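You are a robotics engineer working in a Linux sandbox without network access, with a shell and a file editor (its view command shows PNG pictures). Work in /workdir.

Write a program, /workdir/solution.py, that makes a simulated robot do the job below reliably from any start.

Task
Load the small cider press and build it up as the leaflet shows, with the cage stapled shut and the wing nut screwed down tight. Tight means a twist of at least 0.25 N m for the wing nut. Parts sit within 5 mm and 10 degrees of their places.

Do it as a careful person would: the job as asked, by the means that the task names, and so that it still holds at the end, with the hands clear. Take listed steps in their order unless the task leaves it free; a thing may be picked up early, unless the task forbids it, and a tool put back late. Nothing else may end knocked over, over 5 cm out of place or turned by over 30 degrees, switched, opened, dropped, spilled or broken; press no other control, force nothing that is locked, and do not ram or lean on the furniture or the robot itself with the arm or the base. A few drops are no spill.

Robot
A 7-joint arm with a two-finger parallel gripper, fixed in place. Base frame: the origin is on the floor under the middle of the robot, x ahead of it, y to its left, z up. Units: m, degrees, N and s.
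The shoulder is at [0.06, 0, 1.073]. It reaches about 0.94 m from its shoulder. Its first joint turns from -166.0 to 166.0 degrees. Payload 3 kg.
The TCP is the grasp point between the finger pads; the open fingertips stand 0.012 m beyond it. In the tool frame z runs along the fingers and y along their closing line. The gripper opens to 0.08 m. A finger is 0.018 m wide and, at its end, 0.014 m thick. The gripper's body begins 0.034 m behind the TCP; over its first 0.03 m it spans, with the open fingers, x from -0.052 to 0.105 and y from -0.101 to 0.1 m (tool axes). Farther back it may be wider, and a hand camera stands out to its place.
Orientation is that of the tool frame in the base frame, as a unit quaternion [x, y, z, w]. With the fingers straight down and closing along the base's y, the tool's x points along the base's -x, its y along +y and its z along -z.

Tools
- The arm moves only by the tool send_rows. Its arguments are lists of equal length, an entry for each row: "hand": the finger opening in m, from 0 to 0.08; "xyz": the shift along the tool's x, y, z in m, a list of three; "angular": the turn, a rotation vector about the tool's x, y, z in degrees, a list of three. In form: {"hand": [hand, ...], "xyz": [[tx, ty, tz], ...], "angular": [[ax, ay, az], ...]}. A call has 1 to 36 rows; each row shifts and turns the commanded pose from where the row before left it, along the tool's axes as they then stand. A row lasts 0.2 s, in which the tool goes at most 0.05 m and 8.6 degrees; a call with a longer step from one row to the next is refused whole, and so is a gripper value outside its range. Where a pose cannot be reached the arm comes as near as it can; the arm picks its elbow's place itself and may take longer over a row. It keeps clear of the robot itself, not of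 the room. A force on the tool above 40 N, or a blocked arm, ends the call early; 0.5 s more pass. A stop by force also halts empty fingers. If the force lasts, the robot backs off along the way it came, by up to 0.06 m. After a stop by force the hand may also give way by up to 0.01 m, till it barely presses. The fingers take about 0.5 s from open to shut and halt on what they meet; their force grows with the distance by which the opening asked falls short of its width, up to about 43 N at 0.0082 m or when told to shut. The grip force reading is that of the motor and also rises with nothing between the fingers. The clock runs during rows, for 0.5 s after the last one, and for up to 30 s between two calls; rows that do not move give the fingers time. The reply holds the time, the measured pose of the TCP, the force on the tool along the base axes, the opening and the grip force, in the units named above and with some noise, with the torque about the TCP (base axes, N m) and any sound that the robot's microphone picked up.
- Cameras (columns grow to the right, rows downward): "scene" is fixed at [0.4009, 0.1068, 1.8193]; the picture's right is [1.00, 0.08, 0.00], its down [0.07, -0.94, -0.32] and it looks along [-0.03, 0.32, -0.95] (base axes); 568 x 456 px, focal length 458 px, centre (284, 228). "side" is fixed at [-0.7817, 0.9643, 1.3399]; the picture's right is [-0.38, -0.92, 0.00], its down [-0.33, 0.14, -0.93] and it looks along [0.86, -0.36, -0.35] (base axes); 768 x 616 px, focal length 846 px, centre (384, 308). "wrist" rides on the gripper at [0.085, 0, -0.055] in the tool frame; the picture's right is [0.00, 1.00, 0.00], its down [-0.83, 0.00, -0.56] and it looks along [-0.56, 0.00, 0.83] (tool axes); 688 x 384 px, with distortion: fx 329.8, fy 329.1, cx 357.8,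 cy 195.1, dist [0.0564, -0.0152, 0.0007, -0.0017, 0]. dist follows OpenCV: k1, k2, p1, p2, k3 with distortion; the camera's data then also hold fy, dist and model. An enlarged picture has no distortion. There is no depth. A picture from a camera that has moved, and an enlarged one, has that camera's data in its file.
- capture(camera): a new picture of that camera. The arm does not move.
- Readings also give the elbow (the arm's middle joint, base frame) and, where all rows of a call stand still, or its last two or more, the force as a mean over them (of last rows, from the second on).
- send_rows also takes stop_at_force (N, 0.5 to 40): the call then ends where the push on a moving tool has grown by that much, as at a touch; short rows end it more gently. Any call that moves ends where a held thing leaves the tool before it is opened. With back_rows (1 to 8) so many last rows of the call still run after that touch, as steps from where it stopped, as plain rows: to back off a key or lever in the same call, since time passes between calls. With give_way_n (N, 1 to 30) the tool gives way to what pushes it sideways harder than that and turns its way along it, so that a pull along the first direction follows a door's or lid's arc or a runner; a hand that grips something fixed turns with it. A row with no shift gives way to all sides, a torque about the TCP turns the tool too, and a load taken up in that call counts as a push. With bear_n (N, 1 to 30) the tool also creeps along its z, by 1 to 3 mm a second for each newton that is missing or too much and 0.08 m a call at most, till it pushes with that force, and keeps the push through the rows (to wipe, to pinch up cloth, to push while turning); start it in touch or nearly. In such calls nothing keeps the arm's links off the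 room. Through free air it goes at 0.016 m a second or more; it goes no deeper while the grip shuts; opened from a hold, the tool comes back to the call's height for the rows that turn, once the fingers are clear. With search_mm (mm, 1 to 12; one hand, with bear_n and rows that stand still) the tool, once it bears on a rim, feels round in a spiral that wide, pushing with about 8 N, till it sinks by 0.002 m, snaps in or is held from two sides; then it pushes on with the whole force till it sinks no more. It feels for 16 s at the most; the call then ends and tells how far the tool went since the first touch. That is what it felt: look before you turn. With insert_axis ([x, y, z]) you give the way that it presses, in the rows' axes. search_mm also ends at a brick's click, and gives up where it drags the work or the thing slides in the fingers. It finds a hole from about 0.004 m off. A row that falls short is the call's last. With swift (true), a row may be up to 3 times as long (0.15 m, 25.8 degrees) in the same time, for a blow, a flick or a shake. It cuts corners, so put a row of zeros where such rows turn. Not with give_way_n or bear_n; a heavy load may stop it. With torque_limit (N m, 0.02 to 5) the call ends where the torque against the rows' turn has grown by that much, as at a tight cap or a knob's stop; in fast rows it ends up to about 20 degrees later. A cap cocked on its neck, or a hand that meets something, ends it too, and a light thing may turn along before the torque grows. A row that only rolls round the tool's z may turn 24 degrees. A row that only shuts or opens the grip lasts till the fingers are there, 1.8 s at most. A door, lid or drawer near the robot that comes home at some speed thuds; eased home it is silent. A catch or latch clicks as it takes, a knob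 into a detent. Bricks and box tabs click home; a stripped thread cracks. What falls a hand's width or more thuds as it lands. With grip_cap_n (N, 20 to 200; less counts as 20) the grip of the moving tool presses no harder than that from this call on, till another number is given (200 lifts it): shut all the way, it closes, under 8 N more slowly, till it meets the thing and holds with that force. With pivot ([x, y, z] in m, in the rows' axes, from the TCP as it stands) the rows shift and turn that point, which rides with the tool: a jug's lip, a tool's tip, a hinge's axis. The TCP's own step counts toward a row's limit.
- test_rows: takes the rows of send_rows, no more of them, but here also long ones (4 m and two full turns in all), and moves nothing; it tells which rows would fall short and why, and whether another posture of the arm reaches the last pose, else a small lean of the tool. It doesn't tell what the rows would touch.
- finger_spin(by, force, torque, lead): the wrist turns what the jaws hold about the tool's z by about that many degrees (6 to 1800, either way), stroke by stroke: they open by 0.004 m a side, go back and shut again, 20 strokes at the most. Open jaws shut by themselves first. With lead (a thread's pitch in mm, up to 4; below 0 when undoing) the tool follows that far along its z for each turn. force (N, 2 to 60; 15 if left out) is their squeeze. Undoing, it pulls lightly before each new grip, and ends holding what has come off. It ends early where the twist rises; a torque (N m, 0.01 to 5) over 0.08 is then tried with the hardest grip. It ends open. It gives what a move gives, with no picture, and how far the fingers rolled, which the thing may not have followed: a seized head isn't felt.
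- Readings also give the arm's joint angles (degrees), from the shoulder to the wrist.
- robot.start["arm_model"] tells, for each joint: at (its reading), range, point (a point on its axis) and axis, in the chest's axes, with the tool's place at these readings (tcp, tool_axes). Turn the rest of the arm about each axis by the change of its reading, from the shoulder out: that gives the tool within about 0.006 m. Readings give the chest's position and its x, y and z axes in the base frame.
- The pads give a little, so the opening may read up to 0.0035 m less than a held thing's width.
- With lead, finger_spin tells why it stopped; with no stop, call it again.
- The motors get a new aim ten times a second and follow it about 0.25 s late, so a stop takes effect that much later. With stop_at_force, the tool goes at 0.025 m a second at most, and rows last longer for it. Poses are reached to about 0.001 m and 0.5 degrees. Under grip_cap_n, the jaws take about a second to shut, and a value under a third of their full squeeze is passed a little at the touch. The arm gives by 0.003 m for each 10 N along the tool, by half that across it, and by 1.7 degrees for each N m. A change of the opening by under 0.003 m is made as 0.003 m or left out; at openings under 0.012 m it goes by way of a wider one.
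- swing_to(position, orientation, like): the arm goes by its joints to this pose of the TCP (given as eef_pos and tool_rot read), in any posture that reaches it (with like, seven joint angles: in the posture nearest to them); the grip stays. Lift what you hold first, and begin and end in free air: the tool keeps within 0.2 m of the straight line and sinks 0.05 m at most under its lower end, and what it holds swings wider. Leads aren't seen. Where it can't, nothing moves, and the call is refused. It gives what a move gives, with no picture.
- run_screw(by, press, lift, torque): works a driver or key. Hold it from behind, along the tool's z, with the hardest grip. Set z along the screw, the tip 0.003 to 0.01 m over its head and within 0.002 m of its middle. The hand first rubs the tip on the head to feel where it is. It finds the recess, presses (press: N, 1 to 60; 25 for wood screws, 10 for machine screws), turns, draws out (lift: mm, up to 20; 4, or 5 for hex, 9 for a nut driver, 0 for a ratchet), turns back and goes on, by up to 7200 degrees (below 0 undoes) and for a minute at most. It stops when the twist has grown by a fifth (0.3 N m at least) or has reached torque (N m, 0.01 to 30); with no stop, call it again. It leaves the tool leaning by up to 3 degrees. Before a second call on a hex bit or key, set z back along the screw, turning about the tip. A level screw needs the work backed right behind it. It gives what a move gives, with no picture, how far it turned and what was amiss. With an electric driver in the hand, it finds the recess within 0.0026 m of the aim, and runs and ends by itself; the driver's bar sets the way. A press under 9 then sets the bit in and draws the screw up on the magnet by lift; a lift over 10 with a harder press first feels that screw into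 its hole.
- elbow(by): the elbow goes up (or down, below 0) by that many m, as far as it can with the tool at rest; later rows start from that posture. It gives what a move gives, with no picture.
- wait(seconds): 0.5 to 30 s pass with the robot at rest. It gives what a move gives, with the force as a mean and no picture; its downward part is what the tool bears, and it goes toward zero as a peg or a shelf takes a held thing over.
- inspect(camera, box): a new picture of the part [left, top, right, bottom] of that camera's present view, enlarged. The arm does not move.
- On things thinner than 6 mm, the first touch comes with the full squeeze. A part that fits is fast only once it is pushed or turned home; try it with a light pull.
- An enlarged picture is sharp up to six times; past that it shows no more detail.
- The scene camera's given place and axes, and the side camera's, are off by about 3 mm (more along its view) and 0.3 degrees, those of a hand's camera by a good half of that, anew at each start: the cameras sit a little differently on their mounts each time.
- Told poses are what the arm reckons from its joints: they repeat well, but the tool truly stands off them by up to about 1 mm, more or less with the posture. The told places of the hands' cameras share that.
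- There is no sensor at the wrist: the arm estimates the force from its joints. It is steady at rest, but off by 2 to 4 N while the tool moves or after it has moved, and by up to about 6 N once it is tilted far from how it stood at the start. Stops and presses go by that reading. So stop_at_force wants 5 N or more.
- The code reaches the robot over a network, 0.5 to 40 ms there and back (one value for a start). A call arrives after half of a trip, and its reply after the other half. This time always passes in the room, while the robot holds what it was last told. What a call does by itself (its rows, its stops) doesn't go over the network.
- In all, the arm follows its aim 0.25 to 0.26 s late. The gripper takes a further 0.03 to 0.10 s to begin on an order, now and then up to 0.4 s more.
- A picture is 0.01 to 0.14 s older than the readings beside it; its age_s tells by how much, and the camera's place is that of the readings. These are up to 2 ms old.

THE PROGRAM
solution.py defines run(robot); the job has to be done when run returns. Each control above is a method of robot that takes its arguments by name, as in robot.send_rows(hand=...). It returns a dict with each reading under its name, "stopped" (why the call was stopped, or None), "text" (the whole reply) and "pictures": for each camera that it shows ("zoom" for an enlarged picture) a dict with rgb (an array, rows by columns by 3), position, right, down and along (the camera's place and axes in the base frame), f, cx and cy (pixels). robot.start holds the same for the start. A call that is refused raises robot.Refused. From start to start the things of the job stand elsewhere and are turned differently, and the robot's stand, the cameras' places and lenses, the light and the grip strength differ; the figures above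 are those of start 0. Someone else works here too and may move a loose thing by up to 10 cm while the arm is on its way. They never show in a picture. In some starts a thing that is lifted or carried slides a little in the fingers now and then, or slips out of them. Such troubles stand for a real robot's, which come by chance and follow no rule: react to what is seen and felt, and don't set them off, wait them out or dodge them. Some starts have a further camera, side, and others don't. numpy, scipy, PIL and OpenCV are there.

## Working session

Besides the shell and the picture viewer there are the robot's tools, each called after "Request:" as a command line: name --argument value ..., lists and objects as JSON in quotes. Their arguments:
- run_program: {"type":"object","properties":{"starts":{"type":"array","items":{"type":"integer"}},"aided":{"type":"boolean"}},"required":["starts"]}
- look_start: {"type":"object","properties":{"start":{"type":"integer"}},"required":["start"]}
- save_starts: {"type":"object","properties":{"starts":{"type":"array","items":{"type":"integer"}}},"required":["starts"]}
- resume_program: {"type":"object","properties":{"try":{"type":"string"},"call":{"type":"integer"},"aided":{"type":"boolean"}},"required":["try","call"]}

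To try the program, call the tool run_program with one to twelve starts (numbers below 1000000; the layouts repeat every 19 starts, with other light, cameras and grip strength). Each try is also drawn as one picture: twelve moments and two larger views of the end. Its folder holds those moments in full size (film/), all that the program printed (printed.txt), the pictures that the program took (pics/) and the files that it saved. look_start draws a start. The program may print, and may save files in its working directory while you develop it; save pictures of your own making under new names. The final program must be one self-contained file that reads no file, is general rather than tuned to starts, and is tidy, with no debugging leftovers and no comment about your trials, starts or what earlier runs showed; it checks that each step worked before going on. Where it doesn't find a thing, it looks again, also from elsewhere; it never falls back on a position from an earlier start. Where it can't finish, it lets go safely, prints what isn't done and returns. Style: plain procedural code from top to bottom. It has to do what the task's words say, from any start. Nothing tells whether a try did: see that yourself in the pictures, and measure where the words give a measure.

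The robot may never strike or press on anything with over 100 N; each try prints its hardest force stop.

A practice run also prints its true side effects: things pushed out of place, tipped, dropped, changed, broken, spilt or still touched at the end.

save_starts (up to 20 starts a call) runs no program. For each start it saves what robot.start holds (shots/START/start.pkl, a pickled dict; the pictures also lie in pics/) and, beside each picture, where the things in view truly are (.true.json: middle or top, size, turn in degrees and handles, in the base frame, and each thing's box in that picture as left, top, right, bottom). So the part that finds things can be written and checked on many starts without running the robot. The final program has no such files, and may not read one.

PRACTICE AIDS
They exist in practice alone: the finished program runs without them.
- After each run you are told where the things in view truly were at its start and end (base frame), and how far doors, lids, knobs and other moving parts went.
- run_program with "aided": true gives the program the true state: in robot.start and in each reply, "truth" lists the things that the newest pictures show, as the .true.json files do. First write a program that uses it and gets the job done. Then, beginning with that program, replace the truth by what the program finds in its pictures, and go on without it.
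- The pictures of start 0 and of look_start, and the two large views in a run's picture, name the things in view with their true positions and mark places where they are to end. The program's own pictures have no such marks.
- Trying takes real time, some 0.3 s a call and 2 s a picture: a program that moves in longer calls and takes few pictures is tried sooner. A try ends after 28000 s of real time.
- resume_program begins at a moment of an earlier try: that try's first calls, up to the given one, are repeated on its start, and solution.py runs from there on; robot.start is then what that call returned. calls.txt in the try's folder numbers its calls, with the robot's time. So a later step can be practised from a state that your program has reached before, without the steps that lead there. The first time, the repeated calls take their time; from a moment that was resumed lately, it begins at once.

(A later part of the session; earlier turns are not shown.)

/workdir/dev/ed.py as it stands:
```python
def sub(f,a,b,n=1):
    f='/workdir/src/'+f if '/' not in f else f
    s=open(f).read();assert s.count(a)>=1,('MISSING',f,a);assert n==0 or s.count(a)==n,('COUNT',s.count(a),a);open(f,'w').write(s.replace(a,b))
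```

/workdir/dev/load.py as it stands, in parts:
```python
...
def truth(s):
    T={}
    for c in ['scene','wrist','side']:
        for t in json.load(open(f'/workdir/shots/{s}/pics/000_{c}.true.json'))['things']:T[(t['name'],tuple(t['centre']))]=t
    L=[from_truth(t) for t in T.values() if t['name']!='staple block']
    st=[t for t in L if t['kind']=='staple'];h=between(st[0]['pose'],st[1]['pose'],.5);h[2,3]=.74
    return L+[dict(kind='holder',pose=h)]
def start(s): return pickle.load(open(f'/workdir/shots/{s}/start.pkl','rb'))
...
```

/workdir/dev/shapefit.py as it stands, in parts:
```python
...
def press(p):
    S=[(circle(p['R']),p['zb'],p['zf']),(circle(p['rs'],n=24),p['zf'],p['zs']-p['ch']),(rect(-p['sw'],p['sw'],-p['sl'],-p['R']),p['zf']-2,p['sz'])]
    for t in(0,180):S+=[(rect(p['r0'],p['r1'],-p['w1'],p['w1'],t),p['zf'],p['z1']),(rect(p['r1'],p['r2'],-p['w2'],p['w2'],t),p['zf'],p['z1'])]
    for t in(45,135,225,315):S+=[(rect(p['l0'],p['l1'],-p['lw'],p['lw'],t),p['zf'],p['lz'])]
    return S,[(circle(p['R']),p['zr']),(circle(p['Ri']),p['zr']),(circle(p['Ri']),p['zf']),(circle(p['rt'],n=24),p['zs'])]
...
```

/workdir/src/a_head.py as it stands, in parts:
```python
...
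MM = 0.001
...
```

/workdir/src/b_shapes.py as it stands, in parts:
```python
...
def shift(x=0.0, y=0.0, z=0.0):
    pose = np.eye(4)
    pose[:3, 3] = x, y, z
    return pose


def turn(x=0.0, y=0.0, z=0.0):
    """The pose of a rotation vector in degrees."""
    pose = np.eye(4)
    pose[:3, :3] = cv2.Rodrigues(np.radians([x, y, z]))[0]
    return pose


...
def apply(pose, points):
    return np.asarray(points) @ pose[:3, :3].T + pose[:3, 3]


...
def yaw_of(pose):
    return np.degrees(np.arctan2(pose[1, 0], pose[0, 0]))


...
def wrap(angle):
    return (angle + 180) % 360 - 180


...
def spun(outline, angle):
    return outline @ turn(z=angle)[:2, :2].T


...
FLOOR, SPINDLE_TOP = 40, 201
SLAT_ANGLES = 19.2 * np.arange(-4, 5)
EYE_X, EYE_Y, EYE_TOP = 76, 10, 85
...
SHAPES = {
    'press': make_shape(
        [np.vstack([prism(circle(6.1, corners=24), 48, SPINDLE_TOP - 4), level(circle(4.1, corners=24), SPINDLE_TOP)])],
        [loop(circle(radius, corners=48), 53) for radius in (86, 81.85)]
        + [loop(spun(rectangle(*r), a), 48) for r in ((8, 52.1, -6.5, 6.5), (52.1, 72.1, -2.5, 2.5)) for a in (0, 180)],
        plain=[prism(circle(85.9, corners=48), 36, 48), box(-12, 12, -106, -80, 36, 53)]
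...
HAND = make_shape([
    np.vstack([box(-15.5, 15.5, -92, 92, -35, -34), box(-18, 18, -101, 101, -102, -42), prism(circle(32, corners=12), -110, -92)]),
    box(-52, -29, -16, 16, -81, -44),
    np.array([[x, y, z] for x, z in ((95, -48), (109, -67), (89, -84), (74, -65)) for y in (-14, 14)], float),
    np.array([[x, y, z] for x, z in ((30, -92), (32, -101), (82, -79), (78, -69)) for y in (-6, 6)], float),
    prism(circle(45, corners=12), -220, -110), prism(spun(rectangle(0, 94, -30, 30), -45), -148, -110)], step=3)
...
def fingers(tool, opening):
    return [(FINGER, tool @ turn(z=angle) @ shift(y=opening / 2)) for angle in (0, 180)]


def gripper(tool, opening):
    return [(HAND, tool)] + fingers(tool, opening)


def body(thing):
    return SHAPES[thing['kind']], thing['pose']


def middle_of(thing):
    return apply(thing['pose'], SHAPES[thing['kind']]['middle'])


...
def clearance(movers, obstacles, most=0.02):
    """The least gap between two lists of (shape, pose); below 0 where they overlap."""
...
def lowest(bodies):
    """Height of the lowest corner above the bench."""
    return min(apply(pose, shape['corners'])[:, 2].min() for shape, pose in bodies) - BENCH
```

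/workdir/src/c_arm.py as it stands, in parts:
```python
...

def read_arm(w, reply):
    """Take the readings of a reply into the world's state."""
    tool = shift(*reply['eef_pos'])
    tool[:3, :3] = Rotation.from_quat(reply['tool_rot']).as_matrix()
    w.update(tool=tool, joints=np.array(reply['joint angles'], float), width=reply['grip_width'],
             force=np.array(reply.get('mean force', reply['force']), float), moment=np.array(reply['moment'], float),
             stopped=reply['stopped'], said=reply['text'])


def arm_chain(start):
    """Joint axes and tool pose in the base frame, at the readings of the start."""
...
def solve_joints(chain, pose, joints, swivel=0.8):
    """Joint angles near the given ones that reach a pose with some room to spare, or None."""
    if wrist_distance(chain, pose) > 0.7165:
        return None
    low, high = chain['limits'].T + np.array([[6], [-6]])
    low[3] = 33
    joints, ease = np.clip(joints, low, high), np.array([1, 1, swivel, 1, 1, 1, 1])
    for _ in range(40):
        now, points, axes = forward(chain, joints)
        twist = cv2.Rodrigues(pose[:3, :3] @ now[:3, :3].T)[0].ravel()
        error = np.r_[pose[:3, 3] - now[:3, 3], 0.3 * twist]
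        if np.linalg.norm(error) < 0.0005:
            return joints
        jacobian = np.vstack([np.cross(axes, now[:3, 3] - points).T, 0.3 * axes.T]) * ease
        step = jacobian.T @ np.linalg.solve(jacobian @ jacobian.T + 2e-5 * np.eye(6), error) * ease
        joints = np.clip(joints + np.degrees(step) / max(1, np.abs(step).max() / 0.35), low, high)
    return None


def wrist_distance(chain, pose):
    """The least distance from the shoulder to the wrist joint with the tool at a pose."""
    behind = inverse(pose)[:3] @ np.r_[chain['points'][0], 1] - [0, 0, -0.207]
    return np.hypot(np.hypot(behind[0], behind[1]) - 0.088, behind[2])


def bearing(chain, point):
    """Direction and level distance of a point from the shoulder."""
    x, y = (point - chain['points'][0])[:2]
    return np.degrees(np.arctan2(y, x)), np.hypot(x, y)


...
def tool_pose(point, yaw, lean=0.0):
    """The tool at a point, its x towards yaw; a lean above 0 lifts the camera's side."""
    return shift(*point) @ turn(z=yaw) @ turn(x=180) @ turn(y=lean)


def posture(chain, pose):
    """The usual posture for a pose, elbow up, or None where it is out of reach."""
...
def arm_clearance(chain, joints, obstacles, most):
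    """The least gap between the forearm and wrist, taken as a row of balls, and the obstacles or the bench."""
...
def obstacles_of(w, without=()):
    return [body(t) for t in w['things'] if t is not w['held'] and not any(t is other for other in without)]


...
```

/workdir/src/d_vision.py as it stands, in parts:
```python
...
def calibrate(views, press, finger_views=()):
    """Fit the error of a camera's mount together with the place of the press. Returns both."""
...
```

```bash
cd /workdir
cat > src/f_plan.py <<'E'


# ---------------------------------------------------------------- choosing grasps

ORDER = ('bundle', 'cage', 'staple', 'board', 'block', 'plate', 'nut')

# Where the parts go in the press: x and z in mm; a second one goes opposite the first.
PLACES = dict(bundle=(0, FLOOR), cage=(0, FLOOR), staple=(EYE_X, FLOOR + EYE_TOP), board=(0, FLOOR + 62),
              block=(19.1, FLOOR + 94), plate=(0, FLOOR + 114), nut=(0, SPINDLE_TOP - 4))
COUNTS = dict(bundle=2, cage=2, staple=2, board=2, block=2, plate=1, nut=1)

# Where the fingers can hold a part: the point (mm), the direction of the pads' faces, the width (mm) and a cost.
HOLDS = dict(
    bundle=[((0, 31, 52), 0, 46, 0)] + [((x, 30.5, 56), 0, 45, 0.3) for x in (-19, 19)],
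    cage=[((*spun(np.array([0, 61.2]), a), 86), a, 9, abs(a) / 60) for a in SLAT_ANGLES[1:-1]],
    staple=[((0, 0, 14), 0, 28, 0), ((0, 0, 15), 90, 10, 0.5)],
    board=[((x, 25, 27), 0, 14, abs(x) / 50) for x in (-28, -19, 0, 19, 28)] + [((0, 25, 44.7), 90, 16, 3)],
    block=[((0, y, 19.5), 90, 18, abs(y) / 50) for y in (-38, -30, -21, 0, 21, 30, 38)],
    plate=[((0, 0, 22.5), a, 28, 0) for a in range(0, 180, 20)],
    nut=[((0, 0, 14), 0, 26, 0), ((0, 0, 19), 90, 58, 1.5)])
LEANS = (0, 10, -10, 20, -20, 30, -30, 38, -38, 45, -45, 52)


def places_of(w, kind):
    x, z = PLACES[kind]
    return [w['press']['pose'] @ turn(z=180 * side) @ shift(x * MM, 0, z * MM) for side in range(COUNTS[kind])]


def twins(kind, pose):
    """The poses in which a part looks the same."""
    return [pose @ turn(z=angle) for angle in range(0, 360, max(30, SYMMETRY.get(kind, 360)))]


def raised(pose, height):
    return shift(z=height) @ pose


def grasps_of(w, kind):
    """All grasps of a kind of part, in its frame, the cheapest first."""
    if kind not in w['grasps']:
        grasps = [dict(pose=tool_pose(np.array(point) * MM, yaw + flip, lean), width=width * MM, lean=lean,
                       cost=cost + abs(lean) / 70 + 0.15 * (lean < 0))
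                  for point, yaw, width, cost in HOLDS[kind] for flip in (0, 180) for lean in LEANS]
        w['grasps'][kind] = sorted((g for g in grasps if clearance(gripper(g['pose'], g['width'] + 0.005), [(SHAPES[kind], np.eye(4))]) > 0.0004),
                                   key=lambda g: g['cost'])
    return w['grasps'][kind]


def column_room(bodies, obstacles, least, most):
    """The least gap, up to most, that some bodies have on a way straight up; it stops at one under the least."""
    for height in (0, 0.02, 0.05, 0.09, 0.01, 0.035, 0.07, 0.12):
        most = clearance([(shape, raised(pose, height)) for shape, pose in bodies], obstacles, most)
        if most < least:
            break
    return most


def tightness(w, tool, opening, obstacles):
    """0 where the arm has ample room to come straight down to a pose, more where it has less, and infinite where it can't."""
    if lowest([(HAND, tool)]) < 0.006 or lowest(fingers(tool, opening)) < 0.0008:
        return np.inf
    if max(wrist_distance(w['chain'], raised(tool, height)) for height in (0, 0.1)) > REACH:
        return np.inf
    hand_room = column_room([(HAND, tool)], obstacles, 0.003, 0.009)
    if hand_room < 0.003:
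        return np.inf
    finger_room = column_room(fingers(tool, opening), obstacles, 0.0006, 0.003)
    joints = posture(w['chain'], tool)
    if finger_room < 0.0006 or joints is None or arm_clearance(w['chain'], joints, obstacles, 0.005) < 0.005:
        return np.inf
    return (0.009 - hand_room) / 0.004 + (0.003 - finger_room) / 0.002 + max(0, abs(joints[6] + 45) - 140) / 30


def way_out(w, thing, pose, tool, width):
    """The level shift that a part needs before it can be lifted straight up, or None."""
    obstacles, part = obstacles_of(w, [thing]), [(SHAPES[thing['kind']], pose)]
    least = min(clearance([(part[0][0], raised(pose, 0.002))], obstacles, 0.002), 0.002) - 0.0005
    if column_room([(part[0][0], raised(pose, 0.004))], obstacles, least, 0.002) >= least:
        return np.zeros(3)
    outward = bearing_from(w['press']['pose'], apply(pose, part[0][0]['middle']))
    for length in (0.01, 0.02, 0.035):
        for angle in (0, 40, -40, 80, -80):
            aside = length * turn(z=outward + angle)[:3, 0]
            ways = [[(shape, shift(*(share * aside + [0, 0, 0.002])) @ p) for shape, p in part + gripper(tool, width)] for share in (0.3, 0.65, 1)]
            if all(clearance(bodies, obstacles, 0.002) >= least for bodies in ways) and column_room(ways[-1], obstacles, 0.003, 0.003) >= 0.003:
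                return aside
    return None


def bearing_from(pose, point):
    return np.degrees(np.arctan2(point[1] - pose[1, 3], point[0] - pose[0, 3]))


def pick_option(w, thing, grasp, skew=0):
    """How to pick a part up by a grasp, or None. With a skew, the closing fingers turn the part by that angle."""
    point = apply(thing['pose'], grasp['pose'][:3, 3])
    pose = shift(*point) @ turn(z=skew) @ shift(*-point) @ thing['pose']
    tool, obstacles = pose @ grasp['pose'], obstacles_of(w, [thing])
    needed = grasp['width'] / np.cos(np.radians(skew)) + 0.02 * np.tan(np.radians(abs(skew)))
    for spare, cost in ((0.014, 0), (0.006, 0.6)):
        opening = max(needed + spare, 0.014)
        if opening > 0.08 or clearance(gripper(tool, opening), [body(thing)], 0.002) < 0.0003:
            continue
        cost += tightness(w, tool, opening, obstacles) + abs(skew) / 12
        if np.isfinite(cost) and (not skew or clearance([(SHAPES[thing['kind']], pose)], obstacles, 0.002) >= 0.002):
            aside = way_out(w, thing, pose, tool, grasp['width'])
            if aside is not None:
                return dict(thing=thing, grasp=grasp, skew=skew, opening=opening, aside=aside, cost=cost + grasp['cost'])
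    return None


def release_opening(width):
    return max(width + 0.004, 0.013)


def set_down_pose(w, kind, place):
    """Where a part is let go. The second bundle stands off to leave room for a finger; its cage half pushes it home."""
    second = any(thing['kind'] == kind and thing.get('placed') for thing in w['things'])
    return place @ shift(y=dict(bundle=3.5 if second else 1, cage=0.5, board=0.5).get(kind, 0) * MM)


def plan_direct(w, things, places):
    """The best way to take one of some parts straight to one of the places, or None."""
    kind, best = things[0]['kind'], None
    for grasp in grasps_of(w, kind):
        if best and grasp['cost'] >= best['cost']:
            break
        if kind == 'nut' and grasp['lean']:
            continue
        picks = [pick for pick in (pick_option(w, thing, grasp) for thing in things) if pick]
        for pick in sorted(picks, key=lambda p: p['cost'])[:1]:
            for goal in (twin for place in places for twin in twins(kind, place)):
                tool = set_down_pose(w, kind, goal) @ grasp['pose']
                cost = pick['cost'] + tightness(w, tool, release_opening(grasp['width']), obstacles_of(w, [pick['thing']]))
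                cost += abs(wrap(yaw_of(goal) - yaw_of(pick['thing']['pose']))) / 900
                if cost < (best['cost'] if best else np.inf):
                    best = dict(pick, goal=goal, cost=cost)
    return best


def best_pick(w, thing, enough=0.0):
    """The best way to pick a part up at all, or None; the search ends at one that costs no more than enough."""
    best = None
    for skew in (0, 20, -20, 35, -35):
        for grasp in grasps_of(w, thing['kind']):
            if best and (best['cost'] <= enough or grasp['cost'] + abs(skew) / 12 >= best['cost']):
                break
            pick = pick_option(w, thing, grasp, skew)
            if pick and (best is None or pick['cost'] < best['cost']):
                best = pick
    return best
E
python3 - <<'E'
exec(open('dev/ed.py').read())
sub('c_arm.py',"    if wrist_distance(chain, pose) > 0.7165:","    if wrist_distance(chain, pose) > REACH + 0.002:")
sub('c_arm.py',"def read_arm(w, reply):","REACH = 0.7145  # from the shoulder to the wrist joint, with the elbow still a little bent\n\n\ndef read_arm(w, reply):")
E
cat >> dev/load.py <<'E'
def world(s):
    FX=pickle.load(open('/workdir/dev/fixed.pkl','rb'))[s];st=start(s)
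    P=dict(kind='press',pose=pickle.load(open('/workdir/dev/press.pkl','rb'))[s])
    w=dict(chain=arm_chain(st),held=None,grasps={},press=P,things=[P,dict(kind='leaflet',pose=FX['leaflet'])]+truth(s),opening=.08)
    read_arm(w,st);w['aim']=w['tool'];return w
E
cat > dev/t7.py <<'E'
exec(open('/workdir/dev/load.py').read())
import time,multiprocessing as mp
def one(s):
    w=world(s);line=f'{s}:';t0=time.time()
    for kind in ORDER:
        places=places_of(w,kind)
        while places:
            things=[t for t in w['things'] if t['kind']==kind and not t.get('placed')]
            p=plan_direct(w,things,places)
            if p:
                t=p['thing'];goal=p['goal'];line+=f" {kind[:2]}{p['cost']:.1f}/{p['grasp']['lean']}"+('A' if p['aside'].any() else '')
            else:
                t=things[0];goal=places[0];b=best_pick(w,t)
                line+=f" [{kind} r{bearing(w['chain'],middle_of(t))[1]:.2f} d{np.linalg.norm((middle_of(t)-w['press']['pose'][:3,3])[:2]):.2f} "+(f"stage {b['cost']:.1f}/{b['grasp']['lean']}/{b['skew']}]" if b else 'NONE]')
            t['pose']=goal;t['placed']=True;places=[q for q in places if np.linalg.norm(apply(q,SHAPES[kind]['middle'])-middle_of(t))>.005]
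    print(line,f'{time.time()-t0:.0f}s',flush=True)
S=[int(a) for a in sys.argv[1:]] or range(19)
with mp.Pool(2) as p:p.map(one,S,1)
E
export OMP_NUM_THREADS=1 OPENBLAS_NUM_THREADS=1; time python3 dev/t7.py
```

```text
1: bu1.6/20 bu1.6/20 ca0.8/52 ca2.1/45 st1.0/0A st1.4/0A [board r0.57 d0.27 stage 0.0/0/0] [board r0.42 d0.16 stage 0.0/0/0] bl0.8/0 bl0.8/0 pl0.0/0 nu0.1/0 28s
0: bu1.6/20 bu1.6/20 ca0.8/52 ca3.7/45 st1.0/0A st3.0/52A [board r0.65 d0.12 stage 4.0/45/-35] [board r0.61 d0.21 stage 0.0/0/0] bl0.8/0 bl0.9/0 pl0.0/0 nu0.0/0 32s
2: bu1.6/20 bu1.7/20 ca1.5/52 ca2.8/45 st1.0/0A st3.0/52A [board r0.65 d0.23 stage 0.0/0/0] [board r0.57 d0.18 stage 0.0/0/0] bl0.8/0 bl1.0/10 pl0.0/0 nu0.0/0 26s
3: bu1.6/20 bu1.7/20 ca0.8/52 ca1.5/45 st1.0/0A st1.3/0A [board r0.80 d0.37 stage 0.0/0/0] [board r0.72 d0.18 stage 0.0/0/0] bl0.9/0 bl1.0/10 pl0.0/0 nu0.0/0 26s
5: bu1.6/20 bu1.6/20 ca0.8/52 ca1.9/52 st1.0/0A st1.2/0A [board r0.70 d0.18 stage 0.0/0/0] [board r0.64 d0.23 stage 0.0/0/0] bl0.8/0 bl0.8/0 pl0.5/38 nu0.1/0 23s
4: bu1.6/20 bu1.7/20 ca0.8/52 ca1.6/45 st1.0/0A st1.4/0A [board r0.68 d0.14 stage 0.3/-10/0] [board r0.58 d0.46 stage 0.0/0/0] bl0.8/0 bl0.8/0 pl0.0/0 nu0.0/0 29s
6: bu1.6/20 bu1.6/20 ca0.7/52 ca1.6/45 st1.0/0A st1.7/0A [board r0.66 d0.20 stage 0.0/0/0] [board r0.57 d0.17 stage 0.6/38/0] bl0.8/0 [block r0.86 d0.28 NONE] pl0.0/0 nu0.1/0 25s
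7: bu1.6/20 bu1.8/20 ca0.7/52 ca2.0/45 st1.0/0A st1.2/0A [board r0.76 d0.39 stage 0.0/0/0] [board r0.60 d0.19 stage 0.0/0/0] bl0.9/0 bl1.0/0 pl0.0/0 [nut r0.80 d0.23 stage 1.8/-10/0] 24s
8: bu1.6/20 bu1.6/20 ca0.8/52 ca1.5/45 st1.0/0A [staple r0.80 d0.33 stage 1.1/10/0] [board r0.80 d0.16 NONE] [board r0.89 d0.31 stage 1.0/-30/0] bl1.2/30 [block r0.84 d0.45 stage 3.5/38/35] pl0.0/0 nu0.0/0 21s
9: bu1.6/20 bu1.6/20 ca1.1/52 ca1.9/45 st1.0/0A st1.4/0A [board r0.84 d0.24 NONE] [board r0.62 d0.35 stage 0.0/0/0] bl1.2/30 bl2.4/30 pl0.2/10 nu0.0/0 24s
10: bu1.6/20 bu1.7/20 ca1.1/52 ca1.5/45 st1.0/0A st1.2/0A [board r0.55 d0.19 stage 0.0/0/0] [board r0.68 d0.18 stage 0.0/0/0] bl0.8/0 bl0.8/0 pl0.0/0 nu0.1/0 23s
11: bu1.7/20 bu1.6/20 ca1.1/52 ca1.8/45 st1.0/0A [staple r0.82 d0.37 stage 1.1/10/0] [board r0.46 d0.16 stage 0.0/0/0] [board r0.75 d0.14 stage 1.8/10/-20] bl0.8/0 bl1.0/10 pl0.0/0 nu0.0/0 24s
12: bu1.6/20 bu1.7/20 ca0.8/52 ca1.6/45 st1.0/0A st1.4/0A [board r0.71 d0.12 stage 0.5/38/0] [board r0.69 d0.51 stage 0.0/0/0] bl0.8/0 bl0.9/0 pl0.0/0 nu0.0/0 24s
13: bu1.6/20 bu1.7/20 ca0.8/52 ca1.6/45 st1.0/0A st1.6/0A [board r0.60 d0.16 stage 0.4/30/0] [board r0.44 d0.18 stage 0.0/0/0] bl0.8/0 bl0.8/0 pl0.0/0 nu0.0/0 25s
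14: bu1.7/20 bu1.6/20 ca0.8/52 ca2.1/45 st1.0/0A st1.7/0A [board r0.74 d0.44 stage 0.0/0/0] [board r0.61 d0.30 stage 0.0/0/0] bl0.8/0 bl0.8/0 pl0.0/0 nu0.1/0 31s
15: bu1.7/20 bu1.6/20 ca0.8/52 ca1.6/45 st1.0/0A st1.4/0A [board r0.63 d0.14 stage 0.3/20/0] [board r0.54 d0.28 stage 0.0/0/0] bl0.8/0 bl0.8/0 pl0.0/0 nu0.0/0 27s
16: bu1.6/20 bu1.6/20 ca0.8/52 ca2.3/45 st1.0/0A st1.4/0A [board r0.82 d0.31 stage 0.3/-10/0] [board r0.67 d0.20 stage 0.0/0/0] bl0.8/0 [block r0.84 d0.48 stage 2.1/30/20] pl0.0/0 nu0.0/0 23s
17: bu1.6/20 bu1.8/20 ca0.8/52 ca1.8/45 st1.0/0A st1.2/0A [board r0.75 d0.47 stage 0.0/0/0] [board r0.50 d0.16 stage 1.3/52/0] bl0.9/0 bl1.1/20A pl0.0/0 [nut r0.76 d0.16 stage 0.3/-10/0] 24s
18: bu1.6/20 bu1.7/20 ca0.8/52 [cage r0.80 d0.16 stage 0.3/-10/0] st1.0/0A st1.5/0A [board r0.57 d0.19 stage 0.0/0/0] [board r0.58 d0.26 stage 0.0/0/0] bl0.8/0 bl0.8/0 pl0.0/0 nu0.0/0 21s
real	4m9.741s
user	7m25.080s
sys	0m0.289s
```

```bash
cd /workdir && cat > dev/t8.py <<'E'
exec(open('/workdir/dev/load.py').read())
I=np.eye(4);Z=lambda z,x=0,a=0:turn(z=a)@shift(x*MM,0,z*MM)
obs={'sp':[(SHAPES['press'],I)],'cage':[(SHAPES['cage'],Z(40,0,a)) for a in(0,180)],'st':[(SHAPES['staple'],Z(125,76,a)) for a in(0,180)]}
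R=[]
for x in(16,17,18,19,20,21,22,24):
  for z in(27,30,33,36,38):
    for lean in(10,15,20,25,30,38,45):
        T=Z(102)@tool_pose(np.array([x,25,z])*MM,180,lean)
        r=[clearance(fingers(T,.014),obs['sp']),clearance(fingers(T,.014),obs['cage']),clearance(fingers(T,.018),obs['sp']),clearance(fingers(T,.018),obs['cage']),clearance([(HAND,T)],obs['sp']),clearance([(HAND,T)],obs['cage']+obs['st'])]
        R.append((min(r[2],r[3],r[4]-.002,r[5]-.002),x,z,lean,np.round(np.array(r)/MM,1)))
for z in(27,30,33,36,38):
    for r in sorted([r for r in R if r[2]==z],key=lambda r:-r[0])[:3]:print(r[1:])
E
python3 dev/t8.py
```

```text
(18, 27, 15, array([1.6, 3. , 0.9, 1.4, 5.1, 9. ]))
(19, 27, 15, array([2. , 2.1, 1.9, 0.8, 6.1, 9.1]))
(19, 27, 20, array([1.9, 1.4, 1.3, 0.7, 9.7, 4.9]))
(19, 30, 15, array([ 2. ,  2.8,  1.9,  1.3,  6.2, 12. ]))
(19, 30, 20, array([1.9, 2.3, 1.3, 1.3, 9.7, 7.7]))
(18, 30, 15, array([ 1.6,  3.1,  0.9,  1.7,  5.2, 11.9]))
(19, 33, 15, array([ 2. ,  3.3,  1.9,  1.7,  6.2, 15. ]))
(20, 33, 25, array([ 2.3,  2.2,  1.5,  1.5, 13.3,  6.5]))
(19, 33, 20, array([ 1.9,  2.9,  1.3,  1.7,  9.7, 10.5]))
(19, 36, 15, array([ 2. ,  3.7,  1.9,  1.7,  6.2, 18. ]))
(20, 36, 20, array([ 2.3,  3.1,  2.3,  1.7, 10.7, 13.7]))
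(21, 36, 30, array([ 2.4,  2.6,  2.4,  1.7, 16.6,  5.3]))
(20, 38, 25, array([ 1.9,  3.7,  1.8,  2. , 13.4, 11. ]))
(20, 38, 15, array([ 3.2,  3.2,  2.6,  1.7,  7.3, 20. ]))
(20, 38, 20, array([ 2.4,  3.5,  2.3,  1.7, 10.7, 15.5]))
```

```bash
cd /workdir && python3 - <<'E'
exec(open('dev/ed.py').read())
f='f_plan.py'
sub(f,"staple=[((0, 0, 14), 0, 28, 0), ((0, 0, 15), 90, 10, 0.5)],","staple=[((0, 0, 16), 0, 28, 0), ((0, 0, 22.5), 90, 10, 0.5)],")
sub(f,"board=[((x, 25, 27), 0, 14, abs(x) / 50) for x in (-28, -19, 0, 19, 28)] + [((0, 25, 44.7), 90, 16, 3)],","board=[((x, 25, 32), 0, 14, abs(x) / 50) for x in (-32, -19.3, 0, 19.3, 32)] + [((0, 25, 44.7), 90, 16, 3)],")
sub(f,"LEANS = (0, 10, -10, 20, -20, 30, -30, 38, -38, 45, -45, 52)","LEANS = (0, 9, -9, 17, -17, 24, -24, 31, -31, 38, -38, 45, -45, 52, 60)")
sub(f,"""    obstacles, part = obstacles_of(w, [thing]), [(SHAPES[thing['kind']], pose)]
""","""    if thing['kind'] == 'staple' or thing.get('placed'):
        return np.zeros(3)
    obstacles, part = obstacles_of(w, [thing]), [(SHAPES[thing['kind']], pose)]
""")
E
python3 - <<'E'
s=open('/workdir/dev/t7.py').read()
s=s.replace("if b else 'NONE]')","if b else 'NONE]')\n                w0=world(s);b=best_pick(w0,[q for q in w0['things'] if np.allclose(q['pose'],t['pose'])][0]);line+=f\"(early {b['cost']:.1f}/{b['grasp']['lean']}/{b['skew']})\" if b else '(never)'")
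s=s.replace("""line+=f" {kind[:2]}{p['cost']:.1f}/{p['grasp']['lean']}"+('A' if p['aside'].any() else '')""","""line+=(f" {kind[:2]}{p['cost']:.1f}/{p['grasp']['lean']}"+('A' if p['aside'].any() else '')) if p['cost']>2.2 or p['aside'].any() or s==1 else ''""")
open('/workdir/dev/t7.py','w').write(s)
E
export OMP_NUM_THREADS=1 OPENBLAS_NUM_THREADS=1; time python3 dev/t7.py
```

```text
1: bu1.6/17 bu1.7/17 ca0.8/52 ca2.1/45 st0.0/0 st0.4/0 bo1.7/17 bo2.0/17 bl0.8/0 bl0.8/0 pl0.0/0 nu0.1/0 27s
0: ca3.7/45 [board r0.65 d0.12 stage 3.5/38/-20](early 0.4/0/0) 30s
3: bo2.4/17 22s
2: ca2.8/45 27s
5: [board r0.70 d0.18 stage 0.0/0/0](early 0.0/0/0) 20s
4: bo2.5/24A 27s
7: [nut r0.80 d0.23 stage 1.8/-9/0](never) 21s
6: [block r0.86 d0.28 NONE](never) 25s
8: st2.3/45 bo3.6/-31 [board r0.80 d0.16 NONE](early 3.5/9/35) [block r0.84 d0.45 stage 3.4/31/35](early 3.4/31/35) 25s
9: [board r0.84 d0.24 NONE](early 3.9/-38/-20) bl2.4/24 26s
10: 20s
11: st2.2/52 [board r0.75 d0.14 stage 0.8/9/0](early 0.1/9/0) 23s
12: bo2.5/24A 25s
13: 24s
14: 27s
15: 28s
16: ca2.3/45 [board r0.82 d0.31 stage 0.3/-9/0](early 0.3/-9/0) [block r0.84 d0.48 stage 2.1/31/20](early 2.4/24/20) 24s
17: [board r0.50 d0.16 stage 1.0/24/0](early 0.0/0/0) bl1.1/17A [nut r0.76 d0.16 stage 0.3/-9/0](early 0.1/9/0) 24s
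18: [cage r0.80 d0.16 stage 0.3/-9/0](early 0.3/-9/0) 23s
real	4m3.986s
user	7m12.339s
sys	0m0.335s
```

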